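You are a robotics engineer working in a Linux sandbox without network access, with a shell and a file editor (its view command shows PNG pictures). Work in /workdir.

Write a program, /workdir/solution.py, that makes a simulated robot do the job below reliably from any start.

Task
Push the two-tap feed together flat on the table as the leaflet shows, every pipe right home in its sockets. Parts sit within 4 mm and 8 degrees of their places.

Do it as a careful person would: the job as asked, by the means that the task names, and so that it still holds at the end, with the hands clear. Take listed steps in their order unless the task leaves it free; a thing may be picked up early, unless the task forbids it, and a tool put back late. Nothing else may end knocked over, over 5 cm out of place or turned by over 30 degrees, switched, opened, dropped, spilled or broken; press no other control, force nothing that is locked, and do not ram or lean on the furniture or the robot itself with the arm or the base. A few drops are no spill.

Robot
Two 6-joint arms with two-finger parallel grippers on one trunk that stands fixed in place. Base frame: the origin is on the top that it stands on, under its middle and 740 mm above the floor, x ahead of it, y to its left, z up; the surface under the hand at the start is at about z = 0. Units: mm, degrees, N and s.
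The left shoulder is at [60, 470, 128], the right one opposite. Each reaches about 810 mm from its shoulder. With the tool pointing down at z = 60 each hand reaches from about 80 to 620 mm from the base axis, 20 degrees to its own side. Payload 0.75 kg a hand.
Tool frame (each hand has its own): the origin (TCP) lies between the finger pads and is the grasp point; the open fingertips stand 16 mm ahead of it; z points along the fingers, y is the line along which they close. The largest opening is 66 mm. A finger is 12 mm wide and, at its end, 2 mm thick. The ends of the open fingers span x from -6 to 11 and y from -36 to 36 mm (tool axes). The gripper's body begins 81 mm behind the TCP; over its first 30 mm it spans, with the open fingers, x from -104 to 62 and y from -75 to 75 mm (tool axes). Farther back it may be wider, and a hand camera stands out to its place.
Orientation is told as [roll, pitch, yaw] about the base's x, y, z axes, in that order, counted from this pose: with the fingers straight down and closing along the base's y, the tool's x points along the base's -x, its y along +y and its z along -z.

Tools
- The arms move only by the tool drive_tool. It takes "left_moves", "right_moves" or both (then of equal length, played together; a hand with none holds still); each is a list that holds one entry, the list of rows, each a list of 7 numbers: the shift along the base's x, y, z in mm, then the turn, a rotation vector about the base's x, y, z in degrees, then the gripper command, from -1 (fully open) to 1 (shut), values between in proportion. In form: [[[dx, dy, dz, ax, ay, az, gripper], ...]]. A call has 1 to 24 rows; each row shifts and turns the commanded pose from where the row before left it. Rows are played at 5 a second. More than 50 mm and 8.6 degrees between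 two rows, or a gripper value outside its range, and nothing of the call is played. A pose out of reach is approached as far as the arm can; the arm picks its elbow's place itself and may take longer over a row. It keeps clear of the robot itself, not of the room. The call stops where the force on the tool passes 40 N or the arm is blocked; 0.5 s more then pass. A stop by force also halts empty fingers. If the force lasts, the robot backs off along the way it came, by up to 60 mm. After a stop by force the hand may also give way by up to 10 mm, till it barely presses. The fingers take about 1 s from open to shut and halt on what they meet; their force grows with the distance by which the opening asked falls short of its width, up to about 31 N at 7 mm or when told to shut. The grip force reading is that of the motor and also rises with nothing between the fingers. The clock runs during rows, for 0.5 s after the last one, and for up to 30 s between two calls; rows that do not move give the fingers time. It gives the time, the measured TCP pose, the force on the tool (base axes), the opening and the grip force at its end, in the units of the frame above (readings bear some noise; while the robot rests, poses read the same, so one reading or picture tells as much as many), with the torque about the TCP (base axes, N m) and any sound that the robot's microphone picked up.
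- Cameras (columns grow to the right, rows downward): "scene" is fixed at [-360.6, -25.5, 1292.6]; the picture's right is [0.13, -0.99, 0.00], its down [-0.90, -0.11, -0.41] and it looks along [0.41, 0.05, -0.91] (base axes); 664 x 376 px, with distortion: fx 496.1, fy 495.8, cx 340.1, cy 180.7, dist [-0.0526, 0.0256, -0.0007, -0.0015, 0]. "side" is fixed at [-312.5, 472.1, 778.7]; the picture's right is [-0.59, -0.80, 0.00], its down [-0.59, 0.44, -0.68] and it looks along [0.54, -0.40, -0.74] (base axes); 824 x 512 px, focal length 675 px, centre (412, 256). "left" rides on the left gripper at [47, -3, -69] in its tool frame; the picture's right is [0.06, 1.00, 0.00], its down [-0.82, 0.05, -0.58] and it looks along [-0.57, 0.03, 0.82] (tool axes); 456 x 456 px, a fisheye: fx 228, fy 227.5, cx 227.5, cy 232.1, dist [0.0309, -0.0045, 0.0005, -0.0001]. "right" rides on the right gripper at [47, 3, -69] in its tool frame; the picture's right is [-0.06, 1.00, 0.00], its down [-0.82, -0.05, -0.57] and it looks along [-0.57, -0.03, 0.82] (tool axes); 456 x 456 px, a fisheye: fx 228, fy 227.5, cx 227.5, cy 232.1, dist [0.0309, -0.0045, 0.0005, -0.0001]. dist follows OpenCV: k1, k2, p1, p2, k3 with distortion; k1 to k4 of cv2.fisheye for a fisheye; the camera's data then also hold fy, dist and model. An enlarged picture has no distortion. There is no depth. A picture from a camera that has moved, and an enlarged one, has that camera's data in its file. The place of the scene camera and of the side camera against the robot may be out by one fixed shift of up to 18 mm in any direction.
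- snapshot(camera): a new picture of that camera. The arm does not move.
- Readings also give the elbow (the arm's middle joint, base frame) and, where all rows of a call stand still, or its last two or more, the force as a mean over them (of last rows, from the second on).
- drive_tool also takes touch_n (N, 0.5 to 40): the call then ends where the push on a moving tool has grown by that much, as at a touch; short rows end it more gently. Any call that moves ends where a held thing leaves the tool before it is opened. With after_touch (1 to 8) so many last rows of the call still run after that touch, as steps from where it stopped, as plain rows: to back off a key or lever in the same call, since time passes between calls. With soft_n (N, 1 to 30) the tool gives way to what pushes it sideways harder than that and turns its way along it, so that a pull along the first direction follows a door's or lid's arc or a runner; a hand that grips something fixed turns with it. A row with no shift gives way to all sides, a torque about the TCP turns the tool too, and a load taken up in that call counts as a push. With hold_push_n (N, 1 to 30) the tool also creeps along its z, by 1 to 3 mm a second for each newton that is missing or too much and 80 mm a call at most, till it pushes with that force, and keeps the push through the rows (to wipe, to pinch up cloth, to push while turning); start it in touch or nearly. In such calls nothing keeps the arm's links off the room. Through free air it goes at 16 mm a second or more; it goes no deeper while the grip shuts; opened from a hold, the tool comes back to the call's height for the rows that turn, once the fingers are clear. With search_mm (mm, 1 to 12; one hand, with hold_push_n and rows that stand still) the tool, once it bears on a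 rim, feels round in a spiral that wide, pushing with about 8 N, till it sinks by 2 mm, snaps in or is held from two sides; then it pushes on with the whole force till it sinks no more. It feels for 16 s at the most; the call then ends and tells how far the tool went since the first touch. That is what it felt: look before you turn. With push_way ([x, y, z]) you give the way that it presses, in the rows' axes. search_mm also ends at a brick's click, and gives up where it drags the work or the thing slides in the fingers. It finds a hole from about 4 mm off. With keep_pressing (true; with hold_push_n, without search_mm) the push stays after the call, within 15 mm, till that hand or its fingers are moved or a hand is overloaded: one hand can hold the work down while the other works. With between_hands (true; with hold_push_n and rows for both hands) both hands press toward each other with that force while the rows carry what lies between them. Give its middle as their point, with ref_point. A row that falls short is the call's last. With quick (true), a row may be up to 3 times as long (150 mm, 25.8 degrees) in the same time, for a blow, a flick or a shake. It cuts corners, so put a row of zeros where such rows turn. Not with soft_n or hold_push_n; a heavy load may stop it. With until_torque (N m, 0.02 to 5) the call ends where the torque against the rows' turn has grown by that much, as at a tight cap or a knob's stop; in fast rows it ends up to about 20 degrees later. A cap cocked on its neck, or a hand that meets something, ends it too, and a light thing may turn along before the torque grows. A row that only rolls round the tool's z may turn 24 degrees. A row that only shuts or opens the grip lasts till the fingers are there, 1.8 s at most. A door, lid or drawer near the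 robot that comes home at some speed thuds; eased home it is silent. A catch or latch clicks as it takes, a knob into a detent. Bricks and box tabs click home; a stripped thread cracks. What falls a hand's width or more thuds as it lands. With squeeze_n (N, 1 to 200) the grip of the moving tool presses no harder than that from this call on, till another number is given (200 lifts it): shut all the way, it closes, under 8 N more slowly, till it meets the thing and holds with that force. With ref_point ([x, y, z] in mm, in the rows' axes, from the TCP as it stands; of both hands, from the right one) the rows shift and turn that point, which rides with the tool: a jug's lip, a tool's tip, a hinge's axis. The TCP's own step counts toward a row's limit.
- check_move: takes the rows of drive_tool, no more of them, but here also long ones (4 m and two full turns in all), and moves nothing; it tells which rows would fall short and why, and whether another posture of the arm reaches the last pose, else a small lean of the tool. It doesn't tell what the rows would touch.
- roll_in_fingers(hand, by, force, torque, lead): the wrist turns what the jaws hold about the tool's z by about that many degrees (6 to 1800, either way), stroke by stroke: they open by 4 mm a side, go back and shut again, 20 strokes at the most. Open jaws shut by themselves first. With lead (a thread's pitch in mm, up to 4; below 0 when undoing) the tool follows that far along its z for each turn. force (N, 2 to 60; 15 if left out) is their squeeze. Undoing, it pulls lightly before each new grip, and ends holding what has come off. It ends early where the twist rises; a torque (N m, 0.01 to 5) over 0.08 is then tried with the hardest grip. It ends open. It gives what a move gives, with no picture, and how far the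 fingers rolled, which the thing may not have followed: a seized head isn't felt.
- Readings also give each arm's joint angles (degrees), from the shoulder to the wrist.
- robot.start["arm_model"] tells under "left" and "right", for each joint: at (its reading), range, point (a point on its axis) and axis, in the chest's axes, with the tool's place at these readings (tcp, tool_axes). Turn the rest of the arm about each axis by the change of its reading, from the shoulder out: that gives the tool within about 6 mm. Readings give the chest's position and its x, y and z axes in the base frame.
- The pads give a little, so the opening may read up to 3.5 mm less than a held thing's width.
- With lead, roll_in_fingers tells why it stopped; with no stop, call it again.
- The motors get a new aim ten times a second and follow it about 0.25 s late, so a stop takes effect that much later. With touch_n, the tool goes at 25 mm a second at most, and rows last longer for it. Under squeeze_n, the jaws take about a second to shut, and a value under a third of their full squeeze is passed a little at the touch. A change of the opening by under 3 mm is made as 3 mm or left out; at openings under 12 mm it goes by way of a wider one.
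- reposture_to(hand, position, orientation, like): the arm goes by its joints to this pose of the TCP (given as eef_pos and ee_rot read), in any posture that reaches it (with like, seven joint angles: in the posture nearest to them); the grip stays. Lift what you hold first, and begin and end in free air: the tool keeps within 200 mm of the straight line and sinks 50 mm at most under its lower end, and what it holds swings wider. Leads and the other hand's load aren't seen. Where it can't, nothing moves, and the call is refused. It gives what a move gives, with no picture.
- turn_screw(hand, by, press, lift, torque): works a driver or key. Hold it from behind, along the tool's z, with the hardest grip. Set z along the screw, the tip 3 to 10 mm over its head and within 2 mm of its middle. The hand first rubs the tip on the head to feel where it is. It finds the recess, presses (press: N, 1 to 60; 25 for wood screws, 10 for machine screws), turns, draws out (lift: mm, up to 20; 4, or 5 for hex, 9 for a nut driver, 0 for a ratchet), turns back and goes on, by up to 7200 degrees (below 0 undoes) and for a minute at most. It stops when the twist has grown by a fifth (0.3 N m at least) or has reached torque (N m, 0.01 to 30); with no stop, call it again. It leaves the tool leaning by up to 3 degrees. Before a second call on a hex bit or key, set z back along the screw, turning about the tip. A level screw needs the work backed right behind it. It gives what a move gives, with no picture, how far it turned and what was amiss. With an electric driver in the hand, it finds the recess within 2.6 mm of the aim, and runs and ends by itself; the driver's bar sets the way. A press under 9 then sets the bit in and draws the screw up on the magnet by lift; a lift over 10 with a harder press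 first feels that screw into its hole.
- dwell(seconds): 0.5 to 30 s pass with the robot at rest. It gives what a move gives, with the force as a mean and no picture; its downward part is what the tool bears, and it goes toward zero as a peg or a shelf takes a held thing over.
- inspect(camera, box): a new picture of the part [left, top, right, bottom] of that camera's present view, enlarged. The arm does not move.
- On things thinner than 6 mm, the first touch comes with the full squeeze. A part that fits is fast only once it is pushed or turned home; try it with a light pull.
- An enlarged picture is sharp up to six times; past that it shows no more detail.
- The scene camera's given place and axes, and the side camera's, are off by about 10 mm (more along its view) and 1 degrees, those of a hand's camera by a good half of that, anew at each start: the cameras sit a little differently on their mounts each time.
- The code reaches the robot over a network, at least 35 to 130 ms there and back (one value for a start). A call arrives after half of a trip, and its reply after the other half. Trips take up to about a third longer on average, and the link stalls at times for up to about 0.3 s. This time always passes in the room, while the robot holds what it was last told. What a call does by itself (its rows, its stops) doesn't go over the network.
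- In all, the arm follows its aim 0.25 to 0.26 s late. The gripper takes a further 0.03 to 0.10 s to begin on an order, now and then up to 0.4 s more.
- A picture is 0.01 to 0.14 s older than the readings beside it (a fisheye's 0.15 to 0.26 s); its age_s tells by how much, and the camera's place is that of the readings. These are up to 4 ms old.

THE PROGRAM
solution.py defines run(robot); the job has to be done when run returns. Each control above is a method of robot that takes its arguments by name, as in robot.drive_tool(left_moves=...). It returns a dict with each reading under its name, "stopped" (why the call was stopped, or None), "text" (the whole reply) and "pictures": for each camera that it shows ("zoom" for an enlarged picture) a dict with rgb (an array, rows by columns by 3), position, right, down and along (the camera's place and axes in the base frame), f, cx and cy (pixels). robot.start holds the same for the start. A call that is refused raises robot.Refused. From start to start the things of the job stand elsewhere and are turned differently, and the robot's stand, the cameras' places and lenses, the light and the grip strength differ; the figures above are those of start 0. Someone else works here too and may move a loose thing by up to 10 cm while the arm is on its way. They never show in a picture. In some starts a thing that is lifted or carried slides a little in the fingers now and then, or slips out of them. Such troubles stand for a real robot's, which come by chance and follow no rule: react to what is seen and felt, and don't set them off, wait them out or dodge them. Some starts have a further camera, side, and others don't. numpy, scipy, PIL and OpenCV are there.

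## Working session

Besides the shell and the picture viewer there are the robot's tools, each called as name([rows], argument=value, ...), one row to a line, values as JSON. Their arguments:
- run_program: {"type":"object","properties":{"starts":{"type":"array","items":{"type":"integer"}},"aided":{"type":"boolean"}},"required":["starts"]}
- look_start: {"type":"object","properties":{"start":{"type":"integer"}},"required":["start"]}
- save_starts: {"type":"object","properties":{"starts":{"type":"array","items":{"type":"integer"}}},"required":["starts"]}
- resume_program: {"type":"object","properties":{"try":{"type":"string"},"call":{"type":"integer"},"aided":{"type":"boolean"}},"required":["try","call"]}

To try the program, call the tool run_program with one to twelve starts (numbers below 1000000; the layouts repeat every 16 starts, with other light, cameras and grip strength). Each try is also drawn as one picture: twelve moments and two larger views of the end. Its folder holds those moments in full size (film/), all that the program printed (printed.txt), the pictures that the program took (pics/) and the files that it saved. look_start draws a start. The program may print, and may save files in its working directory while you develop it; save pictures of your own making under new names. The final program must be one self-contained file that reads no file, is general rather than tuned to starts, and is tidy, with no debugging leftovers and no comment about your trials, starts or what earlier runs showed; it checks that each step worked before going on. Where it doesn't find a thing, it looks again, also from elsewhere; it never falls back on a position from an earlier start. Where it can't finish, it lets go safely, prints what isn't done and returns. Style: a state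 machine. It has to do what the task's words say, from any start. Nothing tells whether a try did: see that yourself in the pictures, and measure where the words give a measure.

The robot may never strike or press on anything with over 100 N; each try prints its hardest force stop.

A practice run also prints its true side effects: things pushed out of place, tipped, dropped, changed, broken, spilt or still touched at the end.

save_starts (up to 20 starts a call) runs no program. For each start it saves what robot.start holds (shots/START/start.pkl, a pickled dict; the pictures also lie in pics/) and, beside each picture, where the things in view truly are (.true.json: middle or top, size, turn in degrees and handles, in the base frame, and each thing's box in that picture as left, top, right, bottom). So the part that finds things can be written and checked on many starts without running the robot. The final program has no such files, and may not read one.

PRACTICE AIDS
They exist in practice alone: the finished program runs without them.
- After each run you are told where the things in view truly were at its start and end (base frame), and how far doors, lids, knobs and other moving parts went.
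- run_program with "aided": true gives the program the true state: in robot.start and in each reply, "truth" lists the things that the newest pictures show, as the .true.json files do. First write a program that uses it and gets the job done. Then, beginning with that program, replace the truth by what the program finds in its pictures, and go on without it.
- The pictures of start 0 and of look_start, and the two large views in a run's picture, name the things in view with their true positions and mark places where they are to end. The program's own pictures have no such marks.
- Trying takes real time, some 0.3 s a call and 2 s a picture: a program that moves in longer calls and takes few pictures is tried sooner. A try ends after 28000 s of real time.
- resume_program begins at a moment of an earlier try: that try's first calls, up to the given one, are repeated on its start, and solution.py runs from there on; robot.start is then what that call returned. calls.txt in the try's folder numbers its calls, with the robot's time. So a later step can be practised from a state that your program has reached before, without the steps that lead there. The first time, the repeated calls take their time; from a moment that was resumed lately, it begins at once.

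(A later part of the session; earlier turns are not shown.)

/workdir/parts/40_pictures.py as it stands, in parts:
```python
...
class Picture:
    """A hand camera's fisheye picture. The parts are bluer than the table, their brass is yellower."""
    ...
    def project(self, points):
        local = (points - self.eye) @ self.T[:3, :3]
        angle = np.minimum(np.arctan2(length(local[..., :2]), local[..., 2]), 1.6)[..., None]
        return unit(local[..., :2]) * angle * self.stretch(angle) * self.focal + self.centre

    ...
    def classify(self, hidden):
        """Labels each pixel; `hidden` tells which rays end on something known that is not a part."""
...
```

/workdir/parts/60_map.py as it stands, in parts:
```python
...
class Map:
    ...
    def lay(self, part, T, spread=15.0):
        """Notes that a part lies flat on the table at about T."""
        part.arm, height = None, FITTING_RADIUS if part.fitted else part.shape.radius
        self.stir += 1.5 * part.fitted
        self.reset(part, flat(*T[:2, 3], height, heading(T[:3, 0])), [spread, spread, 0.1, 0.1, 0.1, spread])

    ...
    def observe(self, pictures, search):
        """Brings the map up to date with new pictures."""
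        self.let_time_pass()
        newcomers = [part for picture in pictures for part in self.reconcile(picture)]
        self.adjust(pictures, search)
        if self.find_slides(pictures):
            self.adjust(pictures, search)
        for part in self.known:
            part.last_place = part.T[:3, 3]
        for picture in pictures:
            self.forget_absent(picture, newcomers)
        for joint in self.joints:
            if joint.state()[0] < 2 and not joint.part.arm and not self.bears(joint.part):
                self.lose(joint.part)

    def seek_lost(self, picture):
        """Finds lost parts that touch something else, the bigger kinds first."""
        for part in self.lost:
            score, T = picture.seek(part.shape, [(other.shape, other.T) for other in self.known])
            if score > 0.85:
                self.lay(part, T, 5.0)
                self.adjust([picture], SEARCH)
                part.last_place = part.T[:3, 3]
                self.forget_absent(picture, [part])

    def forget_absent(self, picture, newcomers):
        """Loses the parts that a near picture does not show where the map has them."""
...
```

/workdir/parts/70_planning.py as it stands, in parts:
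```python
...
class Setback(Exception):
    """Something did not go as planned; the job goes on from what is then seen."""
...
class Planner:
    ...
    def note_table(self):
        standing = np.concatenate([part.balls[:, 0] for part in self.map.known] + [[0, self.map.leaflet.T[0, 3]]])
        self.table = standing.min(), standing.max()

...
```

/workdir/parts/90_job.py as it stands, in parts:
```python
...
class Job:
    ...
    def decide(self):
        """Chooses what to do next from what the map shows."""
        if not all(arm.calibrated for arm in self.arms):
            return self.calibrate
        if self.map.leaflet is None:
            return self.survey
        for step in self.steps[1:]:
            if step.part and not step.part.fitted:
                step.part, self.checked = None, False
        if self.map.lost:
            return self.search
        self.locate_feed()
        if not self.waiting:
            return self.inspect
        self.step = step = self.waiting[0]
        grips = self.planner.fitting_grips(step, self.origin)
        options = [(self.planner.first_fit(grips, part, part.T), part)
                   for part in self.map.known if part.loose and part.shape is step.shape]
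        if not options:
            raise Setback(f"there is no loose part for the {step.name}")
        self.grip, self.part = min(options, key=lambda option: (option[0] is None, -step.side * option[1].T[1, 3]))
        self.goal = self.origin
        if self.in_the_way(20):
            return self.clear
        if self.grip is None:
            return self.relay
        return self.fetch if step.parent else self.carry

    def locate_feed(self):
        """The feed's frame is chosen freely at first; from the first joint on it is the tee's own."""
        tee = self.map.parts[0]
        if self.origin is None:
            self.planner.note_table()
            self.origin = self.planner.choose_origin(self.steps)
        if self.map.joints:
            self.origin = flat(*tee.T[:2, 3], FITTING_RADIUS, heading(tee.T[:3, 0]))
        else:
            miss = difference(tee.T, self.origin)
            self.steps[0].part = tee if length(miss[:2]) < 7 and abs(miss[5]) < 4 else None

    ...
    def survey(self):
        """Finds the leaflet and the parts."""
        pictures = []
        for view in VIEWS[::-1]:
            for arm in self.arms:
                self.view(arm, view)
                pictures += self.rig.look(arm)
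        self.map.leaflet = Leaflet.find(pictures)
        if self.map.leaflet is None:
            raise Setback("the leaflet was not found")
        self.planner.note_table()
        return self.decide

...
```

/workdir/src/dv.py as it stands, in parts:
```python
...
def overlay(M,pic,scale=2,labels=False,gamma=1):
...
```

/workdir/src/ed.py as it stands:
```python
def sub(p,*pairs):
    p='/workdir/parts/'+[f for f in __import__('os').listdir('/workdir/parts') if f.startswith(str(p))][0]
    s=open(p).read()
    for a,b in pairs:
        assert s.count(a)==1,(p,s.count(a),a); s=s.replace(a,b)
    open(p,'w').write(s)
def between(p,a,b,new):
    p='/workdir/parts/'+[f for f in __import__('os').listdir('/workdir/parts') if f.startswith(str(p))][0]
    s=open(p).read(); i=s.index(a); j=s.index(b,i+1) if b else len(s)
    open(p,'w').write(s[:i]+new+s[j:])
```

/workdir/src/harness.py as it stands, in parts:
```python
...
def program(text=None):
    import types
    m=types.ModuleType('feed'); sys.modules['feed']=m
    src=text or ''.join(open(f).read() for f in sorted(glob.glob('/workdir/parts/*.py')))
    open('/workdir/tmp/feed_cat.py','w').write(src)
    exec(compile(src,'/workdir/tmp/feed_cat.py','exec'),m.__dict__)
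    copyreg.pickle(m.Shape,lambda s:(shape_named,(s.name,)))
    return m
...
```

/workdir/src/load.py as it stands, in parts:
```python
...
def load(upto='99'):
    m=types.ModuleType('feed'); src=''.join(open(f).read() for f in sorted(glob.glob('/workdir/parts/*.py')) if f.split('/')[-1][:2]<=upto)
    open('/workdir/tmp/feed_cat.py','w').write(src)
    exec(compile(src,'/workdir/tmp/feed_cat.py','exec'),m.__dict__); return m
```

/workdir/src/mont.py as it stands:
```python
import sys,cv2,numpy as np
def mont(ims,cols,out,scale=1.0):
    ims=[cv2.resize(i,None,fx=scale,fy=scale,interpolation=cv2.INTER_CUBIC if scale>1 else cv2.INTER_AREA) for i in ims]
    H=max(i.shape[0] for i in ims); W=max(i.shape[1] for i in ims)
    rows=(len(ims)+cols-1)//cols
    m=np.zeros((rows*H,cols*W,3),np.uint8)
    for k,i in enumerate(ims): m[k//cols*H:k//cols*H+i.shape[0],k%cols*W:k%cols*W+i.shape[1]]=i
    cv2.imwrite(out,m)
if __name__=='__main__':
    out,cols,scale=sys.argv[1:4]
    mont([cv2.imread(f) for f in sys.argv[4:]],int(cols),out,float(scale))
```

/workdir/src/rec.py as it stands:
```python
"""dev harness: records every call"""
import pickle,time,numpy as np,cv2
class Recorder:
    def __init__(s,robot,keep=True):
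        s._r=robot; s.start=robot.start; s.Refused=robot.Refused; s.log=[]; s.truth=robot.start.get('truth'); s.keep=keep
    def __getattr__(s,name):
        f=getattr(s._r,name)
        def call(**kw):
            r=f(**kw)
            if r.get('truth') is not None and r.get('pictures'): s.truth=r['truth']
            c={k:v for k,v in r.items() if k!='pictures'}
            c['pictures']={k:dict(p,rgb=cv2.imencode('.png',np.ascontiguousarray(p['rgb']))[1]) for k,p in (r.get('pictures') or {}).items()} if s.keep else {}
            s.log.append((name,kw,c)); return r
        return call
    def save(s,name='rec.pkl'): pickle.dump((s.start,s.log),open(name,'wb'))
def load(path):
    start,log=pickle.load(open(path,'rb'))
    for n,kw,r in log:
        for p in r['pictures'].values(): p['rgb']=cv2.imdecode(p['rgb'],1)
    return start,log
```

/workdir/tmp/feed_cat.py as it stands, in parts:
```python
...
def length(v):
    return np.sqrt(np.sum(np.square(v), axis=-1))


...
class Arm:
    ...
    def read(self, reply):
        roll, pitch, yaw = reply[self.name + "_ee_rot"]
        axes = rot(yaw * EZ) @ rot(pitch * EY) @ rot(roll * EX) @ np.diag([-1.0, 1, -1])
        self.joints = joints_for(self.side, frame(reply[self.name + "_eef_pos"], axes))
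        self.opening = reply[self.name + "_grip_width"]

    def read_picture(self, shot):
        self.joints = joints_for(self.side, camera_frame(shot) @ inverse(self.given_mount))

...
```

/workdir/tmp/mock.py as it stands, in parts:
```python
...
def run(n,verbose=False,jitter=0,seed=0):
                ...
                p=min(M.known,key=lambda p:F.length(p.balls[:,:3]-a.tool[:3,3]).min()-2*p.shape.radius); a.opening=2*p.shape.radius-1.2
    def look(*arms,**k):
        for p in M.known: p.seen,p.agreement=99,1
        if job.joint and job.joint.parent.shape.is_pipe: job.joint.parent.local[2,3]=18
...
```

```bash
cd /workdir && cat > tmp/e18.py <<'E'
import sys; sys.path.insert(0,'src')
from ed import *
sub(90,('''            raise Setback("the leaflet was not found")
        self.planner.note_table()
''','''            raise Setback("the leaflet was not found")
'''),('''        if self.origin is None:
            self.planner.note_table()
            self.origin =''','''        if self.origin is None:
            self.origin ='''),('''            return self.survey
''','''            return self.survey
        if self.origin is None:
            self.planner.note_table()
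'''))
E
python tmp/e18.py; export OMP_NUM_THREADS=1; sed -i 's/def look(\*arms,\*\*k):/def look(*arms,**k):/' tmp/mock.py; (timeout 550 python tmp/mock.py q 0 0 1 2 3 4 5 6 7 > tmp/o1.txt 2>&1 &  timeout 550 python tmp/mock.py q 0 8 9 10 11 12 13 14 15 > tmp/o2.txt 2>&1; wait); cat tmp/o1.txt tmp/o2.txt
```

```text
Traceback (most recent call last):
  File "/workdir/tmp/mock.py", line 46, in <module>
    for n in map(int,sys.argv[3:]): run(n,sys.argv[1]=='v',float(sys.argv[2]))
                                    ~~~^^^^^^^^^^^^^^^^^^^^^^^^^^^^^^^^^^^^^^^
  File "/workdir/tmp/mock.py", line 43, in run
    with contextlib.redirect_stdout(sys.stdout if verbose else out): job.run(job.decide)
                                                                     ~~~~~~~^^^^^^^^^^^^
  File "/workdir/tmp/feed_cat.py", line 1415, in run
    state = state()
  File "/workdir/tmp/mock.py", line 40, in w
    return f()
  File "/workdir/tmp/feed_cat.py", line 1554, in carry
    self.rig.put(self.grip, self.goal)
    ~~~~~~~~~~~~^^^^^^^^^^^^^^^^^^^^^^
  File "/workdir/tmp/feed_cat.py", line 1387, in put
    self.let_go(arm)
    ~~~~~~~~~~~^^^^^
  File "/workdir/tmp/feed_cat.py", line 1367, in let_go
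    self.open_fingers(arm)
    ~~~~~~~~~~~~~~~~~^^^^^
  File "/workdir/tmp/feed_cat.py", line 1361, in open_fingers
    self.map.detach(arm)
    ~~~~~~~~~~~~~~~^^^^^
  File "/workdir/tmp/feed_cat.py", line 760, in detach
    part.last_place = (part.last_place + part.T[:3, 3]) / 2
                       ~~~~~~~~~~~~~~~~^~~~~~~~~~~~~~~
TypeError: unsupported operand type(s) for +: 'NoneType' and 'float'
Traceback (most recent call last):
  File "/workdir/tmp/mock.py", line 46, in <module>
    for n in map(int,sys.argv[3:]): run(n,sys.argv[1]=='v',float(sys.argv[2]))
                                    ~~~^^^^^^^^^^^^^^^^^^^^^^^^^^^^^^^^^^^^^^^
  File "/workdir/tmp/mock.py", line 43, in run
    with contextlib.redirect_stdout(sys.stdout if verbose else out): job.run(job.decide)
                                                                     ~~~~~~~^^^^^^^^^^^^
  File "/workdir/tmp/feed_cat.py", line 1415, in run
    state = state()
  File "/workdir/tmp/mock.py", line 40, in w
    return f()
  File "/workdir/tmp/feed_cat.py", line 1554, in carry
    self.rig.put(self.grip, self.goal)
    ~~~~~~~~~~~~^^^^^^^^^^^^^^^^^^^^^^
  File "/workdir/tmp/feed_cat.py", line 1387, in put
    self.let_go(arm)
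    ~~~~~~~~~~~^^^^^
  File "/workdir/tmp/feed_cat.py", line 1367, in let_go
    self.open_fingers(arm)
    ~~~~~~~~~~~~~~~~~^^^^^
  File "/workdir/tmp/feed_cat.py", line 1361, in open_fingers
    self.map.detach(arm)
    ~~~~~~~~~~~~~~~^^^^^
  File "/workdir/tmp/feed_cat.py", line 760, in detach
    part.last_place = (part.last_place + part.T[:3, 3]) / 2
                       ~~~~~~~~~~~~~~~~^~~~~~~~~~~~~~~
TypeError: unsupported operand type(s) for +: 'NoneType' and 'float'
```

```bash
cd /workdir && cat > tmp/e19.py <<'E'
import sys; sys.path.insert(0,'src')
from ed import *
sub(60,('''        part.last_place = (part.last_place + part.T[:3, 3]) / 2
        self.lay(part, part.T, 3.0)
''','''        midway = (part.last_place + part.T[:3, 3]) / 2
        self.lay(part, part.T, 3.0)
        part.last_place = midway
'''),('''        part.arm, height = None, FITTING_RADIUS if part.fitted else part.shape.radius
''','''        height = FITTING_RADIUS if part.fitted else part.shape.radius
        part.arm, part.last_place = None, T[:3, 3]
'''),('''                part.last_place = part.T[:3, 3]
                self.forget_absent(picture, [part])''','''                self.forget_absent(picture, [part])'''))
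E
python tmp/e19.py; export OMP_NUM_THREADS=1;  (timeout 550 python tmp/mock.py q 0 0 1 2 3 4 5 6 7 > tmp/o1.txt 2>&1 &  timeout 550 python tmp/mock.py q 0 8 9 10 11 12 13 14 15 > tmp/o2.txt 2>&1; wait); cat tmp/o1.txt tmp/o2.txt
```

```text
0 X0 150 carries 5 j2max 55 6s ['The feed is together.']
1 X0 180 carries 8 j2max 54 7s ['The feed is together.']
2 X0 150 carries 9 j2max 55 6s ['The feed is together.']
3 X0 150 carries 8 j2max 54 8s ['The feed is together.']
4 X0 190 carries 7 j2max 52 6s ['The feed is together.']
5 X0 210 carries 8 j2max 57 5s ['The feed is together.']
6 X0 130 carries 7 j2max 49 8s ['The feed is together.']
7 X0 150 carries 7 j2max 53 5s ['The feed is together.']
8 X0 170 carries 10 j2max 54 10s ['The feed is together.']
9 X0 150 carries 9 j2max 54 9s ['The feed is together.']
10 X0 150 carries 12 j2max 54 9s ['The feed is together.']
11 X0 150 carries 8 j2max 54 8s ['The feed is together.']
12 X0 150 carries 5 j2max 54 9s ['The feed is together.']
13 X0 150 carries 7 j2max 54 8s ['The feed is together.']
14 X0 140 carries 6 j2max 54 7s ['The feed is together.']
15 X0 150 carries 9 j2max 54 9s ['The feed is together.']
```

run_program(starts=[30,4101,4104,4108], aided=true)

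```text
start 30: the program ran to its end; ended at 1718 s after 986 calls; force stops 0; side effects: none; picture: runs/033_start30/film.png
truly, at the start (base frame, mm): feed tee middle [205.0, 27.0, 16.0], turned -131.0 degrees; long pipe middle [265.0, 132.0, 13.0], turned -97.0 degrees; feed elbow middle [189.0, -92.0, 16.0], turned -75.0 degrees; short pipe middle [246.0, -250.0, 13.0], turned -94.0 degrees; brass-ended socket middle [241.0, -174.0, 16.0], turned -55.0 degrees; long pipe middle [211.0, 198.0, 13.0], turned -92.0 degrees; feed elbow middle [236.0, 335.0, 16.0], turned 127.0 degrees; short pipe middle [243.0, -352.0, 13.0], turned -101.0 degrees; brass-ended socket middle [154.0, -242.0, 16.0], turned -101.0 degrees; short pipe middle [49.0, -222.0, 13.0], turned -123.0 degrees; two-tap feed leaflet middle [515.0, -95.0, 133.0], turned -85.0 degrees; folding rule middle [538.0, 420.0, 17.0], turned -78.0 degrees
truly, at the end (base frame, mm): 
CHAOS drop long pipe call 102
Setback: a move was cut short: the long pipe has left the left hand
CHAOS move long pipe [ -6.  36. -42.] call 107
Setback: the long pipe is not where it was
...
Setback: a socket was not found
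Setback: a socket was not found
Not done: the left socket is not fitted; the right socket is not fitted; the branch pipe is not fitted
END 1496s calls 986 setbacks 31 nudges 0 known 9 tee [169.5  -1.6] -85.7  le 1.4(-1.4,-0.7,0.3) re 0.4(0.4,-0.3,-0.3) lsp 0.5(-1.1,-1.1,0.4) rsp 1.1(-0.1,-1.4,-0.5)

start 4101: the program ran to its end; ended at 1698 s after 1009 calls; force stops 0; side effects: none; picture: runs/033_start4101/film.png
truly, at the start (base frame, mm): feed tee middle [280.0, -262.0, 16.0], turned -104.0 degrees; long pipe middle [115.0, -279.0, 13.0], turned 83.0 degrees; feed elbow middle [231.0, -140.0, 16.0], turned -119.0 degrees; short pipe middle [167.0, 46.0, 13.0], turned 122.0 degrees; brass-ended socket middle [160.0, 117.0, 16.0], turned 86.0 degrees; long pipe middle [-8.0, -291.0, 13.0], turned 91.0 degrees; feed elbow middle [80.0, -195.0, 16.0], turned 146.0 degrees; short pipe middle [-39.0, 224.0, 13.0], turned 100.0 degrees; brass-ended socket middle [180.0, 225.0, 16.0], turned 121.0 degrees; short pipe middle [306.0, 141.0, 13.0], turned 23.0 degrees
truly, at the end (base frame, mm): 
CHAOS drop tee call 77
Setback: a move was cut short: the tee has left the right hand
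CHAOS drop tee call 96
Setback: a move was cut short: the tee has left the right hand
...
Setback: a socket was not found
Setback: a socket was not found
Not done: the left long pipe is not fitted; the right long pipe is not fitted; the left elbow is not fitted; the right elbow is not fitted; the left short pipe is not fitted; the right short pipe is not fitted; the left socket is not fitted; the right socket i
END 1253s calls 1009 setbacks 31 nudges 0 known 9 tee [189.8   0.4] -90.9

start 4104: the program ran to its end; ended at 1406 s after 804 calls; force stops 0; side effects: none; picture: runs/033_start4104/film.png
truly, at the start (base frame, mm): feed tee middle [131.0, -14.0, 16.0], turned 142.0 degrees; long pipe middle [11.0, -218.0, 13.0], turned 83.0 degrees; feed elbow middle [148.0, -207.0, 16.0], turned -45.0 degrees; short pipe middle [-85.0, 117.0, 13.0], turned 109.0 degrees; brass-ended socket middle [10.0, 115.0, 16.0], turned 51.0 degrees; long pipe middle [46.0, -304.0, 13.0], turned 95.0 degrees; feed elbow middle [253.0, -286.0, 16.0], turned 169.0 degrees; short pipe middle [12.0, 325.0, 13.0], turned 103.0 degrees; brass-ended socket middle [147.0, 145.0, 16.0], turned 84.0 degrees; short pipe middle [227.0, 104.0, 13.0], turned 62.0 degrees
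truly, at the end (base frame, mm): feed tee middle [188.0, -16.0, 16.0], turned -92.0 degrees; long pipe middle [175.0, 53.0, 16.0], turned 178.0 degrees; feed elbow middle [161.0, 106.0, 16.0], turned 179.0 degrees; short pipe middle [228.0, -18.0, 16.0], turned -90.0 degrees; brass-ended socket middle [80.0, -147.0, 16.0], turned 87.0 degrees; long pipe middle [171.0, -84.0, 16.0], turned 178.0 degrees; feed elbow middle [154.0, -136.0, 16.0], turned 87.0 degrees; short pipe middle [123.0, 122.0, 16.0], turned 89.0 degrees; brass-ended socket middle [88.0, 123.0, 16.0], turned 88.0 degrees; short pipe middle [115.0, -149.0, 16.0], turned 87.0 degrees
CHAOS drop short pipe call 449
Setback: a move was cut short: the short pipe has left the right hand
CHAOS move short pipe [-25. -45.  50.] call 459
Setback: the short pipe is not where it was
...
Setback: a move was cut short: the short pipe has left the left hand
The feed is together.
END 1503s calls 800 setbacks 6 nudges 3 known 10 tee [173.2 -18.1] -92.2  le 0.7(-0.7,-0.6,0.3) re 0.2(0.2,-0.7,-0.9) ls 0.5(-0.2,-1.1,0.2) rs -0.2(-2.0,-0.5,-1.4) bp 0.6(-0.0,0.6,0.0)
TRUE tee-frame max 1.5 best-fit max 1.6 z (16.0, 16.0) | lp(-0.5,0.1) lp(0.6,0.9) el(-0.5,-0.2) el(0.6,1.2) sp(0.4,-1.3) sp(-0.5,0.2) sp(0.6,1.1) so(0.6,-0.8) so(-1.3,0.6)

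start 4108: the program ran to its end; ended at 1354 s after 769 calls; force stops 0; side effects: none; picture: runs/033_start4108/film.png
truly, at the start (base frame, mm): feed tee middle [150.0, -104.0, 16.0], turned 147.0 degrees; long pipe middle [235.0, 142.0, 13.0], turned -90.0 degrees; feed elbow middle [361.0, 308.0, 16.0], turned 72.0 degrees; short pipe middle [281.0, -277.0, 13.0], turned -101.0 degrees; brass-ended socket middle [180.0, -237.0, 16.0], turned -59.0 degrees; long pipe middle [270.0, 214.0, 13.0], turned -100.0 degrees; feed elbow middle [237.0, 18.0, 16.0], turned 39.0 degrees; short pipe middle [213.0, -392.0, 13.0], turned -82.0 degrees; brass-ended socket middle [268.0, -212.0, 16.0], turned -63.0 degrees; short pipe middle [-3.0, -172.0, 13.0], turned -157.0 degrees; two-tap feed leaflet middle [476.0, -49.0, 133.0], turned -93.0 degrees; duct tape middle [538.0, -550.0, 24.0], turned -90.0 degrees; folding rule middle [538.0, 420.0, 17.0], turned -78.0 degrees
truly, at the end (base frame, mm): feed tee middle [163.0, 8.0, 16.0], turned -97.0 degrees; long pipe middle [140.0, -58.0, 16.0], turned 173.0 degrees; feed elbow middle [147.0, 132.0, 16.0], turned 174.0 degrees; short pipe middle [202.0, 3.0, 16.0], turned -97.0 degrees; brass-ended socket middle [45.0, -115.0, 16.0], turned 83.0 degrees; long pipe middle [156.0, 77.0, 16.0], turned 173.0 degrees; feed elbow middle [119.0, -109.0, 16.0], turned 84.0 degrees; short pipe middle [80.0, -120.0, 16.0], turned 83.0 degrees; brass-ended socket middle [76.0, 155.0, 16.0], turned 84.0 degrees; short pipe middle [111.0, 151.0, 16.0], turned 106.0 degrees; folding rule middle [538.0, 420.0, 17.0], turned -78.0 degrees; two-tap feed leaflet middle [476.0, -49.0, 133.0], turned -93.0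 degrees; duct tape middle [538.0, -550.0, 24.0], turned -90.0 degrees
CHAOS drop elbow call 67
Setback: a move was cut short: the elbow has left the right hand
CHAOS move tee [-39.   4. -16.] call 77
Setback: the tee is not where it was
...
Setback: a move was cut short: the short pipe has left the right hand
The feed is together.
END 1529s calls 765 setbacks 6 nudges 2 known 10 tee [150.4   8.6] -96.9  le 1.1(-1.1,0.3,0.3) re 0.6(0.6,0.2,0.2) ls 0.5(-0.3,-0.3,0.5) rs 0.2(1.0,0.1,0.4) bp 0.7(-0.0,0.7,0.1)
TRUE tee-frame max 2.1 best-fit max 1.0 z (16.0, 16.0) | lp(0.4,0.1) lp(0.3,0.7) el(-0.6,0.0) el(1.0,1.6) sp(0.4,-0.5) sp(1.2,1.7) sp(0.2,0.4) so(0.7,-0.3) so(0.5,1.9)
```

```bash
cd /workdir && for r in 033_start30 033_start4101; do grep -v "^     move" runs/$r/log.txt | grep -n -B2 -A6 "CHAOS drop socket" | cut -c1-160 | tail -14; tail -3 runs/$r/log.txt | cut -c1-300; done; ls runs/033_start30 runs/033_start30/film; python - <<'E'
import pickle
for run in ('033_start30','033_start4101'):
    start,log=pickle.load(open(f'runs/{run}/rec.pkl','rb'))
    seen=set()
    for k,(n,kw,r) in enumerate(log):
        for t in r.get('truth') or []:
            if 'socket' in t['name']:
                key=(tuple(round(x/4) for x in t['centre']),)
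                if key not in seen: seen.add(key); print(run,k+1,t['centre'],t['yaw'],t.get('size'))
E
```

```text
197-[457] CARRY left socket socket right  (775s) 
198-   look 461 r seen 84/0.98 err [-1.4 -1.8  0.1] known 10
199:CHAOS drop socket call 465
200-Setback: a move was cut short: the socket has left the right hand
201-[466] RECOVER left socket socket right  (791s) 
202-[468] DECIDE left socket socket right  (793s) tee [169.7  -1. ] -85.6  le 1.0(-1.0,-0.7,0.4) re 0.1(0.1,-0.2,-0.2) lsp 0.0(-0.5,-0.8,0.5) rsp 2.0(-0.2,-2.2,
203-[468] SEARCH left socket socket right  (793s) 
204-   look 470 r known 9
205-   look 472 r known 9
     move 986 r n=1 miss [-1.   1.4  1.9 -1.  -1.   0.1] F [-0.2 -0.5  0.3]
Not done: the left socket is not fitted; the right socket is not fitted; the branch pipe is not fitted
END 1496s calls 986 setbacks 31 nudges 0 known 9 tee [169.5  -1.6] -85.7  le 1.4(-1.4,-0.7,0.3) re 0.4(0.4,-0.3,-0.3) lsp 0.5(-1.1,-1.1,0.4) rsp 1.1(-0.1,-1.4,-0.5)
61-[132] CARRY left long pipe socket left  (175s) 
62-   look 138 l seen 81/0.92 err [0.6 0.7 0. ] known 10
63:CHAOS drop socket call 144
64-Setback: a move was cut short: the socket has left the left hand
65-[145] RECOVER left long pipe socket left  (193s) 
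66-[147] DECIDE left long pipe socket left  (194s) tee [190.1   0.2] -90.7 
67-[147] SEARCH left long pipe socket left  (194s) 
68-   look 149 l known 9
69-   look 151 l known 9
     move 1009 l n=1 miss [ 0.4  0.4  0.  -0.1 -0.3  0. ] F [-1.5  1.  -1.4]
Not done: the left long pipe is not fitted; the right long pipe is not fitted; the left elbow is not fitted; the right elbow is not fitted; the left short pipe is not fitted; the right short pipe is not fitted; the left socket is not fitted; the right socket is not fitted; the branch pipe is not fit
END 1253s calls 1009 setbacks 31 nudges 0 known 9 tee [189.8   0.4] -90.9 
runs/033_start30:
calls.txt
film
film.png
log.txt
ov
pics
points.pkl
printed.txt
rec.pkl
solution.py

runs/033_start30/film:
00_0s.png
01_62s.png
02_109s.png
03_188s.png
04_271s.png
05_422s.png
06_580s.png
07_847s.png
08_996s.png
09_1230s.png
10_1439s.png
11_1718s.png
033_start30 1 [241.0, -174.0, 16.0] -55.0 [32.0, 32.0, 48.0]
033_start30 1 [154.0, -242.0, 16.0] -101.0 [32.0, 32.0, 48.0]
033_start30 271 [242.0, -176.0, 81.0] -55.0 [32.0, 32.0, 48.0]
033_start30 272 [282.0, -180.0, 78.0] -115.0 [32.0, 32.0, 48.0]
033_start30 274 [282.0, -177.0, 32.0] -114.0 [32.0, 32.0, 48.0]
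033_start30 275 [282.0, -178.0, 16.0] -115.0 [32.0, 32.0, 48.0]
033_start30 464 [283.0, -177.0, 16.0] -115.0 [32.0, 32.0, 48.0]
033_start30 465 [297.0, -185.0, 77.0] -115.0 [32.0, 32.0, 48.0]
033_start30 466 [277.0, -175.0, 24.0] -115.0 [32.0, 32.0, 48.0]
033_start30 860 [267.0, -190.0, 87.0] -115.0 [32.0, 32.0, 48.0]
033_start30 861 [140.0, -46.0, 89.0] 51.0 [32.0, 32.0, 48.0]
033_start30 862 [122.0, -38.0, 90.0] 65.0 [32.0, 32.0, 48.0]
033_start30 863 [123.0, -37.0, 90.0] 65.0 [32.0, 32.0, 48.0]
033_start30 864 [114.0, -49.0, 39.0] 65.0 [32.0, 32.0, 48.0]
033_start30 865 [111.0, -49.0, 26.0] 65.0 [32.0, 32.0, 48.0]
033_start4101 1 [160.0, 117.0, 16.0] 86.0 [32.0, 32.0, 48.0]
033_start4101 1 [180.0, 225.0, 16.0] 121.0 [32.0, 32.0, 48.0]
033_start4101 143 [161.0, 114.0, 16.0] 86.0 [32.0, 32.0, 48.0]
033_start4101 144 [162.0, 112.0, 79.0] 86.0 [32.0, 32.0, 48.0]
```

View /workdir/runs/033_start30/film.png

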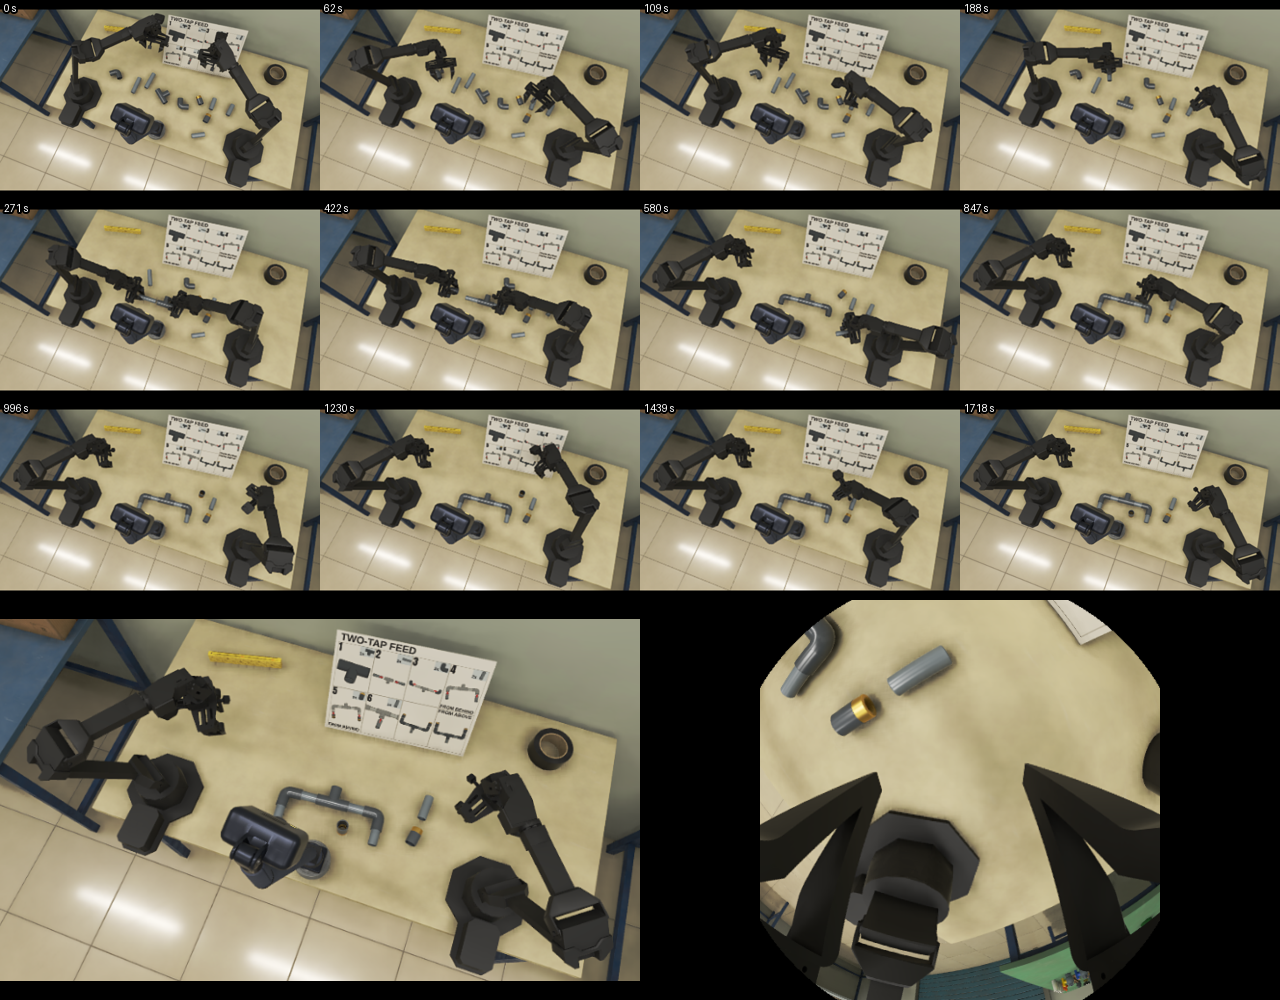

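View /workdir/runs/033_start4101/film.png

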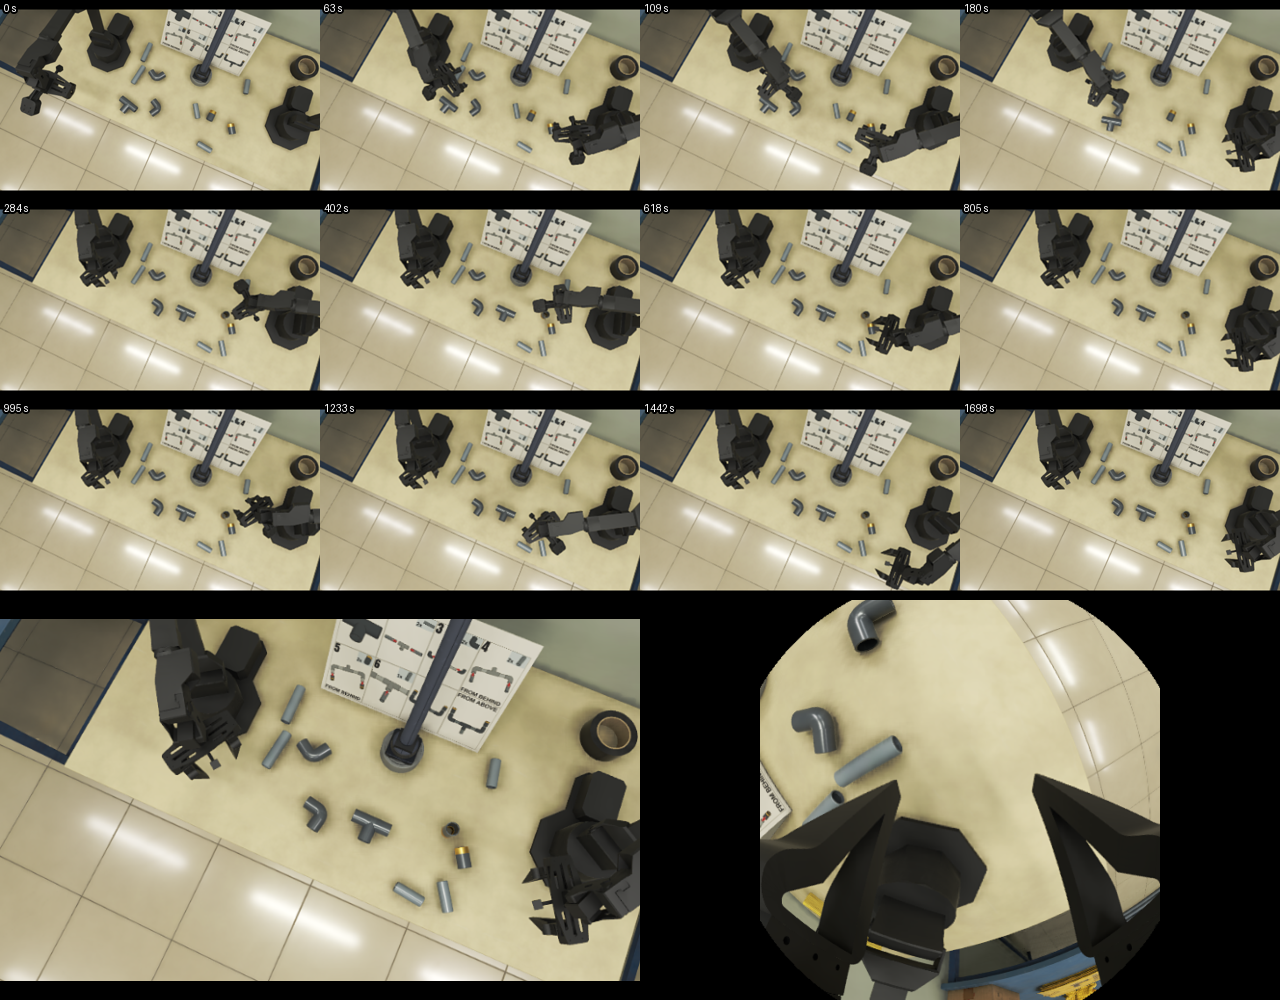

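```bash
cd /workdir && cat tmp/moved.py; python tmp/moved.py 032_start2002 032_start4106 033_start30 033_start4101 033_start4104 033_start4108 2>&1 | tail -40; grep -h "CHAOS\|Setback" runs/033_start4104/log.txt runs/033_start4108/log.txt runs/032_start2002/log.txt runs/032_start4106/log.txt | cut -c1-140
```

```text
"""true jumps of things far from both hands"""
import sys,pickle,numpy as np
for run in sys.argv[1:]:
    start,log=pickle.load(open(f'runs/{run}/rec.pkl','rb')); known=[]; hands=[]; n=0
    for k,(name,kw,r) in enumerate(log):
        if 'left_eef_pos' in r: hands=hands[-2:]+[r['left_eef_pos'],r['right_eef_pos']]; lo=[h for h in hands if h[2]<60]
        for x in r:
            if x not in('text',) and any(w in x for w in('sound','heard','slid','slip')): print(run,k+1,x,r[x])
        for t in r.get('truth') or []:
            c=np.array(t['centre']); same=[u for u in known if u[0]==t['name'] and np.linalg.norm(u[1]-c)<6]
            if same: same[0][1]=c; continue
            known.append([t['name'],c])
            if k>60 and c[2]<20 and min([np.linalg.norm(c-h) for h in hands])>90: print(run,k+1,name,t['name'],c,'hands',np.round(hands[-2:]).tolist())
032_start2002 232 heard thud
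032_start2002 371 drive_tool feed elbow [281. 170.  16.] hands [[294.0, 22.0, 87.0], [233.0, -341.0, 176.0]]
032_start4106 224 heard thud
033_start30 366 drive_tool short pipe [237. 156.  13.] hands [[178.0, 99.0, 104.0], [226.0, -338.0, 184.0]]
033_start4101 78 drive_tool feed tee [ 309. -123.   16.] hands [[233.0, 346.0, 177.0], [209.0, -57.0, 87.0]]
033_start4101 78 drive_tool feed elbow [ 225. -130.   16.] hands [[233.0, 346.0, 177.0], [209.0, -57.0, 87.0]]
033_start4101 97 drive_tool feed tee [310. -84.  16.] hands [[233.0, 347.0, 177.0], [189.0, -28.0, 86.0]]
033_start4104 99 drive_tool folding rule [-288. -470.   17.] hands [[230.0, 346.0, 174.0], [27.0, -217.0, 82.0]]
033_start4104 451 drive_tool short pipe [ 106. -252.   13.] hands [[232.0, 352.0, 175.0], [114.0, -188.0, 129.0]]
033_start4104 452 drive_tool short pipe [  84. -263.   13.] hands [[232.0, 352.0, 175.0], [112.0, -192.0, 128.0]]
033_start4104 652 heard thud
033_start4104 652 drive_tool short pipe [98. 60. 13.] hands [[177.0, -22.0, 120.0], [228.0, -334.0, 179.0]]
033_start4108 68 drive_tool feed tee [ 135. -106.   16.] hands [[228.0, 342.0, 181.0], [280.0, -105.0, 91.0]]
033_start4108 68 drive_tool feed elbow [ 229. -117.   16.] hands [[228.0, 342.0, 181.0], [280.0, -105.0, 91.0]]
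033_start4108 647 drive_tool short pipe [292. -61.  13.] hands [[221.0, 334.0, 182.0], [265.0, 2.0, 77.0]]
CHAOS drop short pipe call 449
Setback: a move was cut short: the short pipe has left the right hand
CHAOS move short pipe [-25. -45.  50.] call 459
Setback: the short pipe is not where it was
CHAOS move short pipe [-91.  25.   7.] call 465
Setback: the short pipe is not where it was
CHAOS drop short pipe call 476
Setback: a move was cut short: the short pipe has left the right hand
CHAOS move short pipe [-19.  10.   1.] call 637
Setback: the short pipe is not where it was
CHAOS drop short pipe call 651
Setback: a move was cut short: the short pipe has left the left hand
CHAOS drop elbow call 67
Setback: a move was cut short: the elbow has left the right hand
CHAOS move tee [-39.   4. -16.] call 77
Setback: the tee is not where it was
CHAOS move tee [-46. -35. -38.] call 89
Setback: the tee is not where it was
CHAOS move tee [-42.  -4.  11.] call 101
Setback: the tee is not where it was
CHAOS drop long pipe call 222
Setback: a move was cut short: the long pipe has left the right hand
CHAOS drop short pipe call 646
Setback: a move was cut short: the short pipe has left the right hand
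Setback: a move was cut short: right hand out of reach, approached as far as the arm can
CHAOS drop long pipe call 162
Setback: a move was cut short: the long pipe has left the left hand
Setback: a long pipe was not found
CHAOS drop long pipe call 231
Setback: a move was cut short: the long pipe has left the right hand
CHAOS drop elbow call 281
Setback: a move was cut short: the elbow has left the left hand
CHAOS drop elbow call 370
Setback: a move was cut short: the elbow has left the left hand
CHAOS move tee [ -3.  40. -22.] call 82
Setback: the tee is not where it was
CHAOS drop long pipe call 135
Setback: a move was cut short: the long pipe has left the left hand
CHAOS drop long pipe call 153
Setback: a move was cut short: the long pipe has left the left hand
CHAOS drop short pipe call 223
Setback: a move was cut short: the short pipe has left the right hand
CHAOS drop short pipe call 234
Setback: a move was cut short: the short pipe has left the right hand
CHAOS move elbow [-59.   6. -23.] call 328
Setback: the elbow is not where it was
CHAOS move elbow [-36. -87.   4.] call 435
Setback: the elbow is not where it was
```

```bash
cd /workdir; cat > tmp/t7.py <<'E'
import sys,pickle,gzip,time; sys.path[:0]=['src','tmp']
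import harness,numpy as np,cv2,dv
from mont import mont
F=harness.program(); ims=[]
for run,a,b,spot in (('033_start30',468,560,(277,-175,24)),('033_start4101',147,260,(150,190,24))):
    start,log=pickle.load(open(f'runs/{run}/rec.pkl','rb')); points=pickle.load(gzip.open(f'runs/{run}/points.pkl')); n=0
    for k in range(a,b):
        name,kw,r=log[k]
        if name!='snapshot': continue
        job=pickle.loads([p for p in points if p[0]<=k][-1][2]); M=job.map
        for arm in M.arms: arm.read([x for x in log[:k] if x[0]=='drive_tool'][-1][2])
        arm=M.arms[kw['camera']=='right']; s=dict(r['pictures'][arm.name]); s['rgb']=cv2.imdecode(s['rgb'],1); arm.read_picture(s); P=F.Picture(s,arm); P.classify(M.hidden)
        d=F.length(P.eye[:2]-spot[:2])
        if d>130 or n>=6: continue
        u=(P.project(np.array(spot,float))*2).astype(int); n+=1; print(run,k+1,P.eye,round(d))
        for lab in (False,True):
            im=cv2.copyMakeBorder(dv.overlay(M,P,2,lab,.8),200,200,200,200,0); ims.append(im[u[1]+100:u[1]+300,u[0]+100:u[0]+300])
mont(ims,6,'tmp/m.png',1.2)
E
python tmp/t7.py
```

```text
033_start30 472 [ 158.7 -180.3  198.7] 118
033_start30 474 [ 154.6 -144.8  196.3] 126
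033_start30 476 [239.8 -87.2 196.7] 95
033_start30 478 [ 325.2 -239.   206.5] 80
033_start30 480 [ 315.6 -210.5  196.5] 52
033_start30 482 [234.3 -65.6 202. ] 117
033_start4101 149 [178.1 251.9 199.2] 68
033_start4101 151 [180.7 269.4 202.8] 85
033_start4101 153 [205.5 246.1 196.7] 79
033_start4101 155 [244.3 136.3 198.6] 109
033_start4101 157 [162.3 164.  200.9] 29
033_start4101 159 [159.9 210.6 201.7] 23
```

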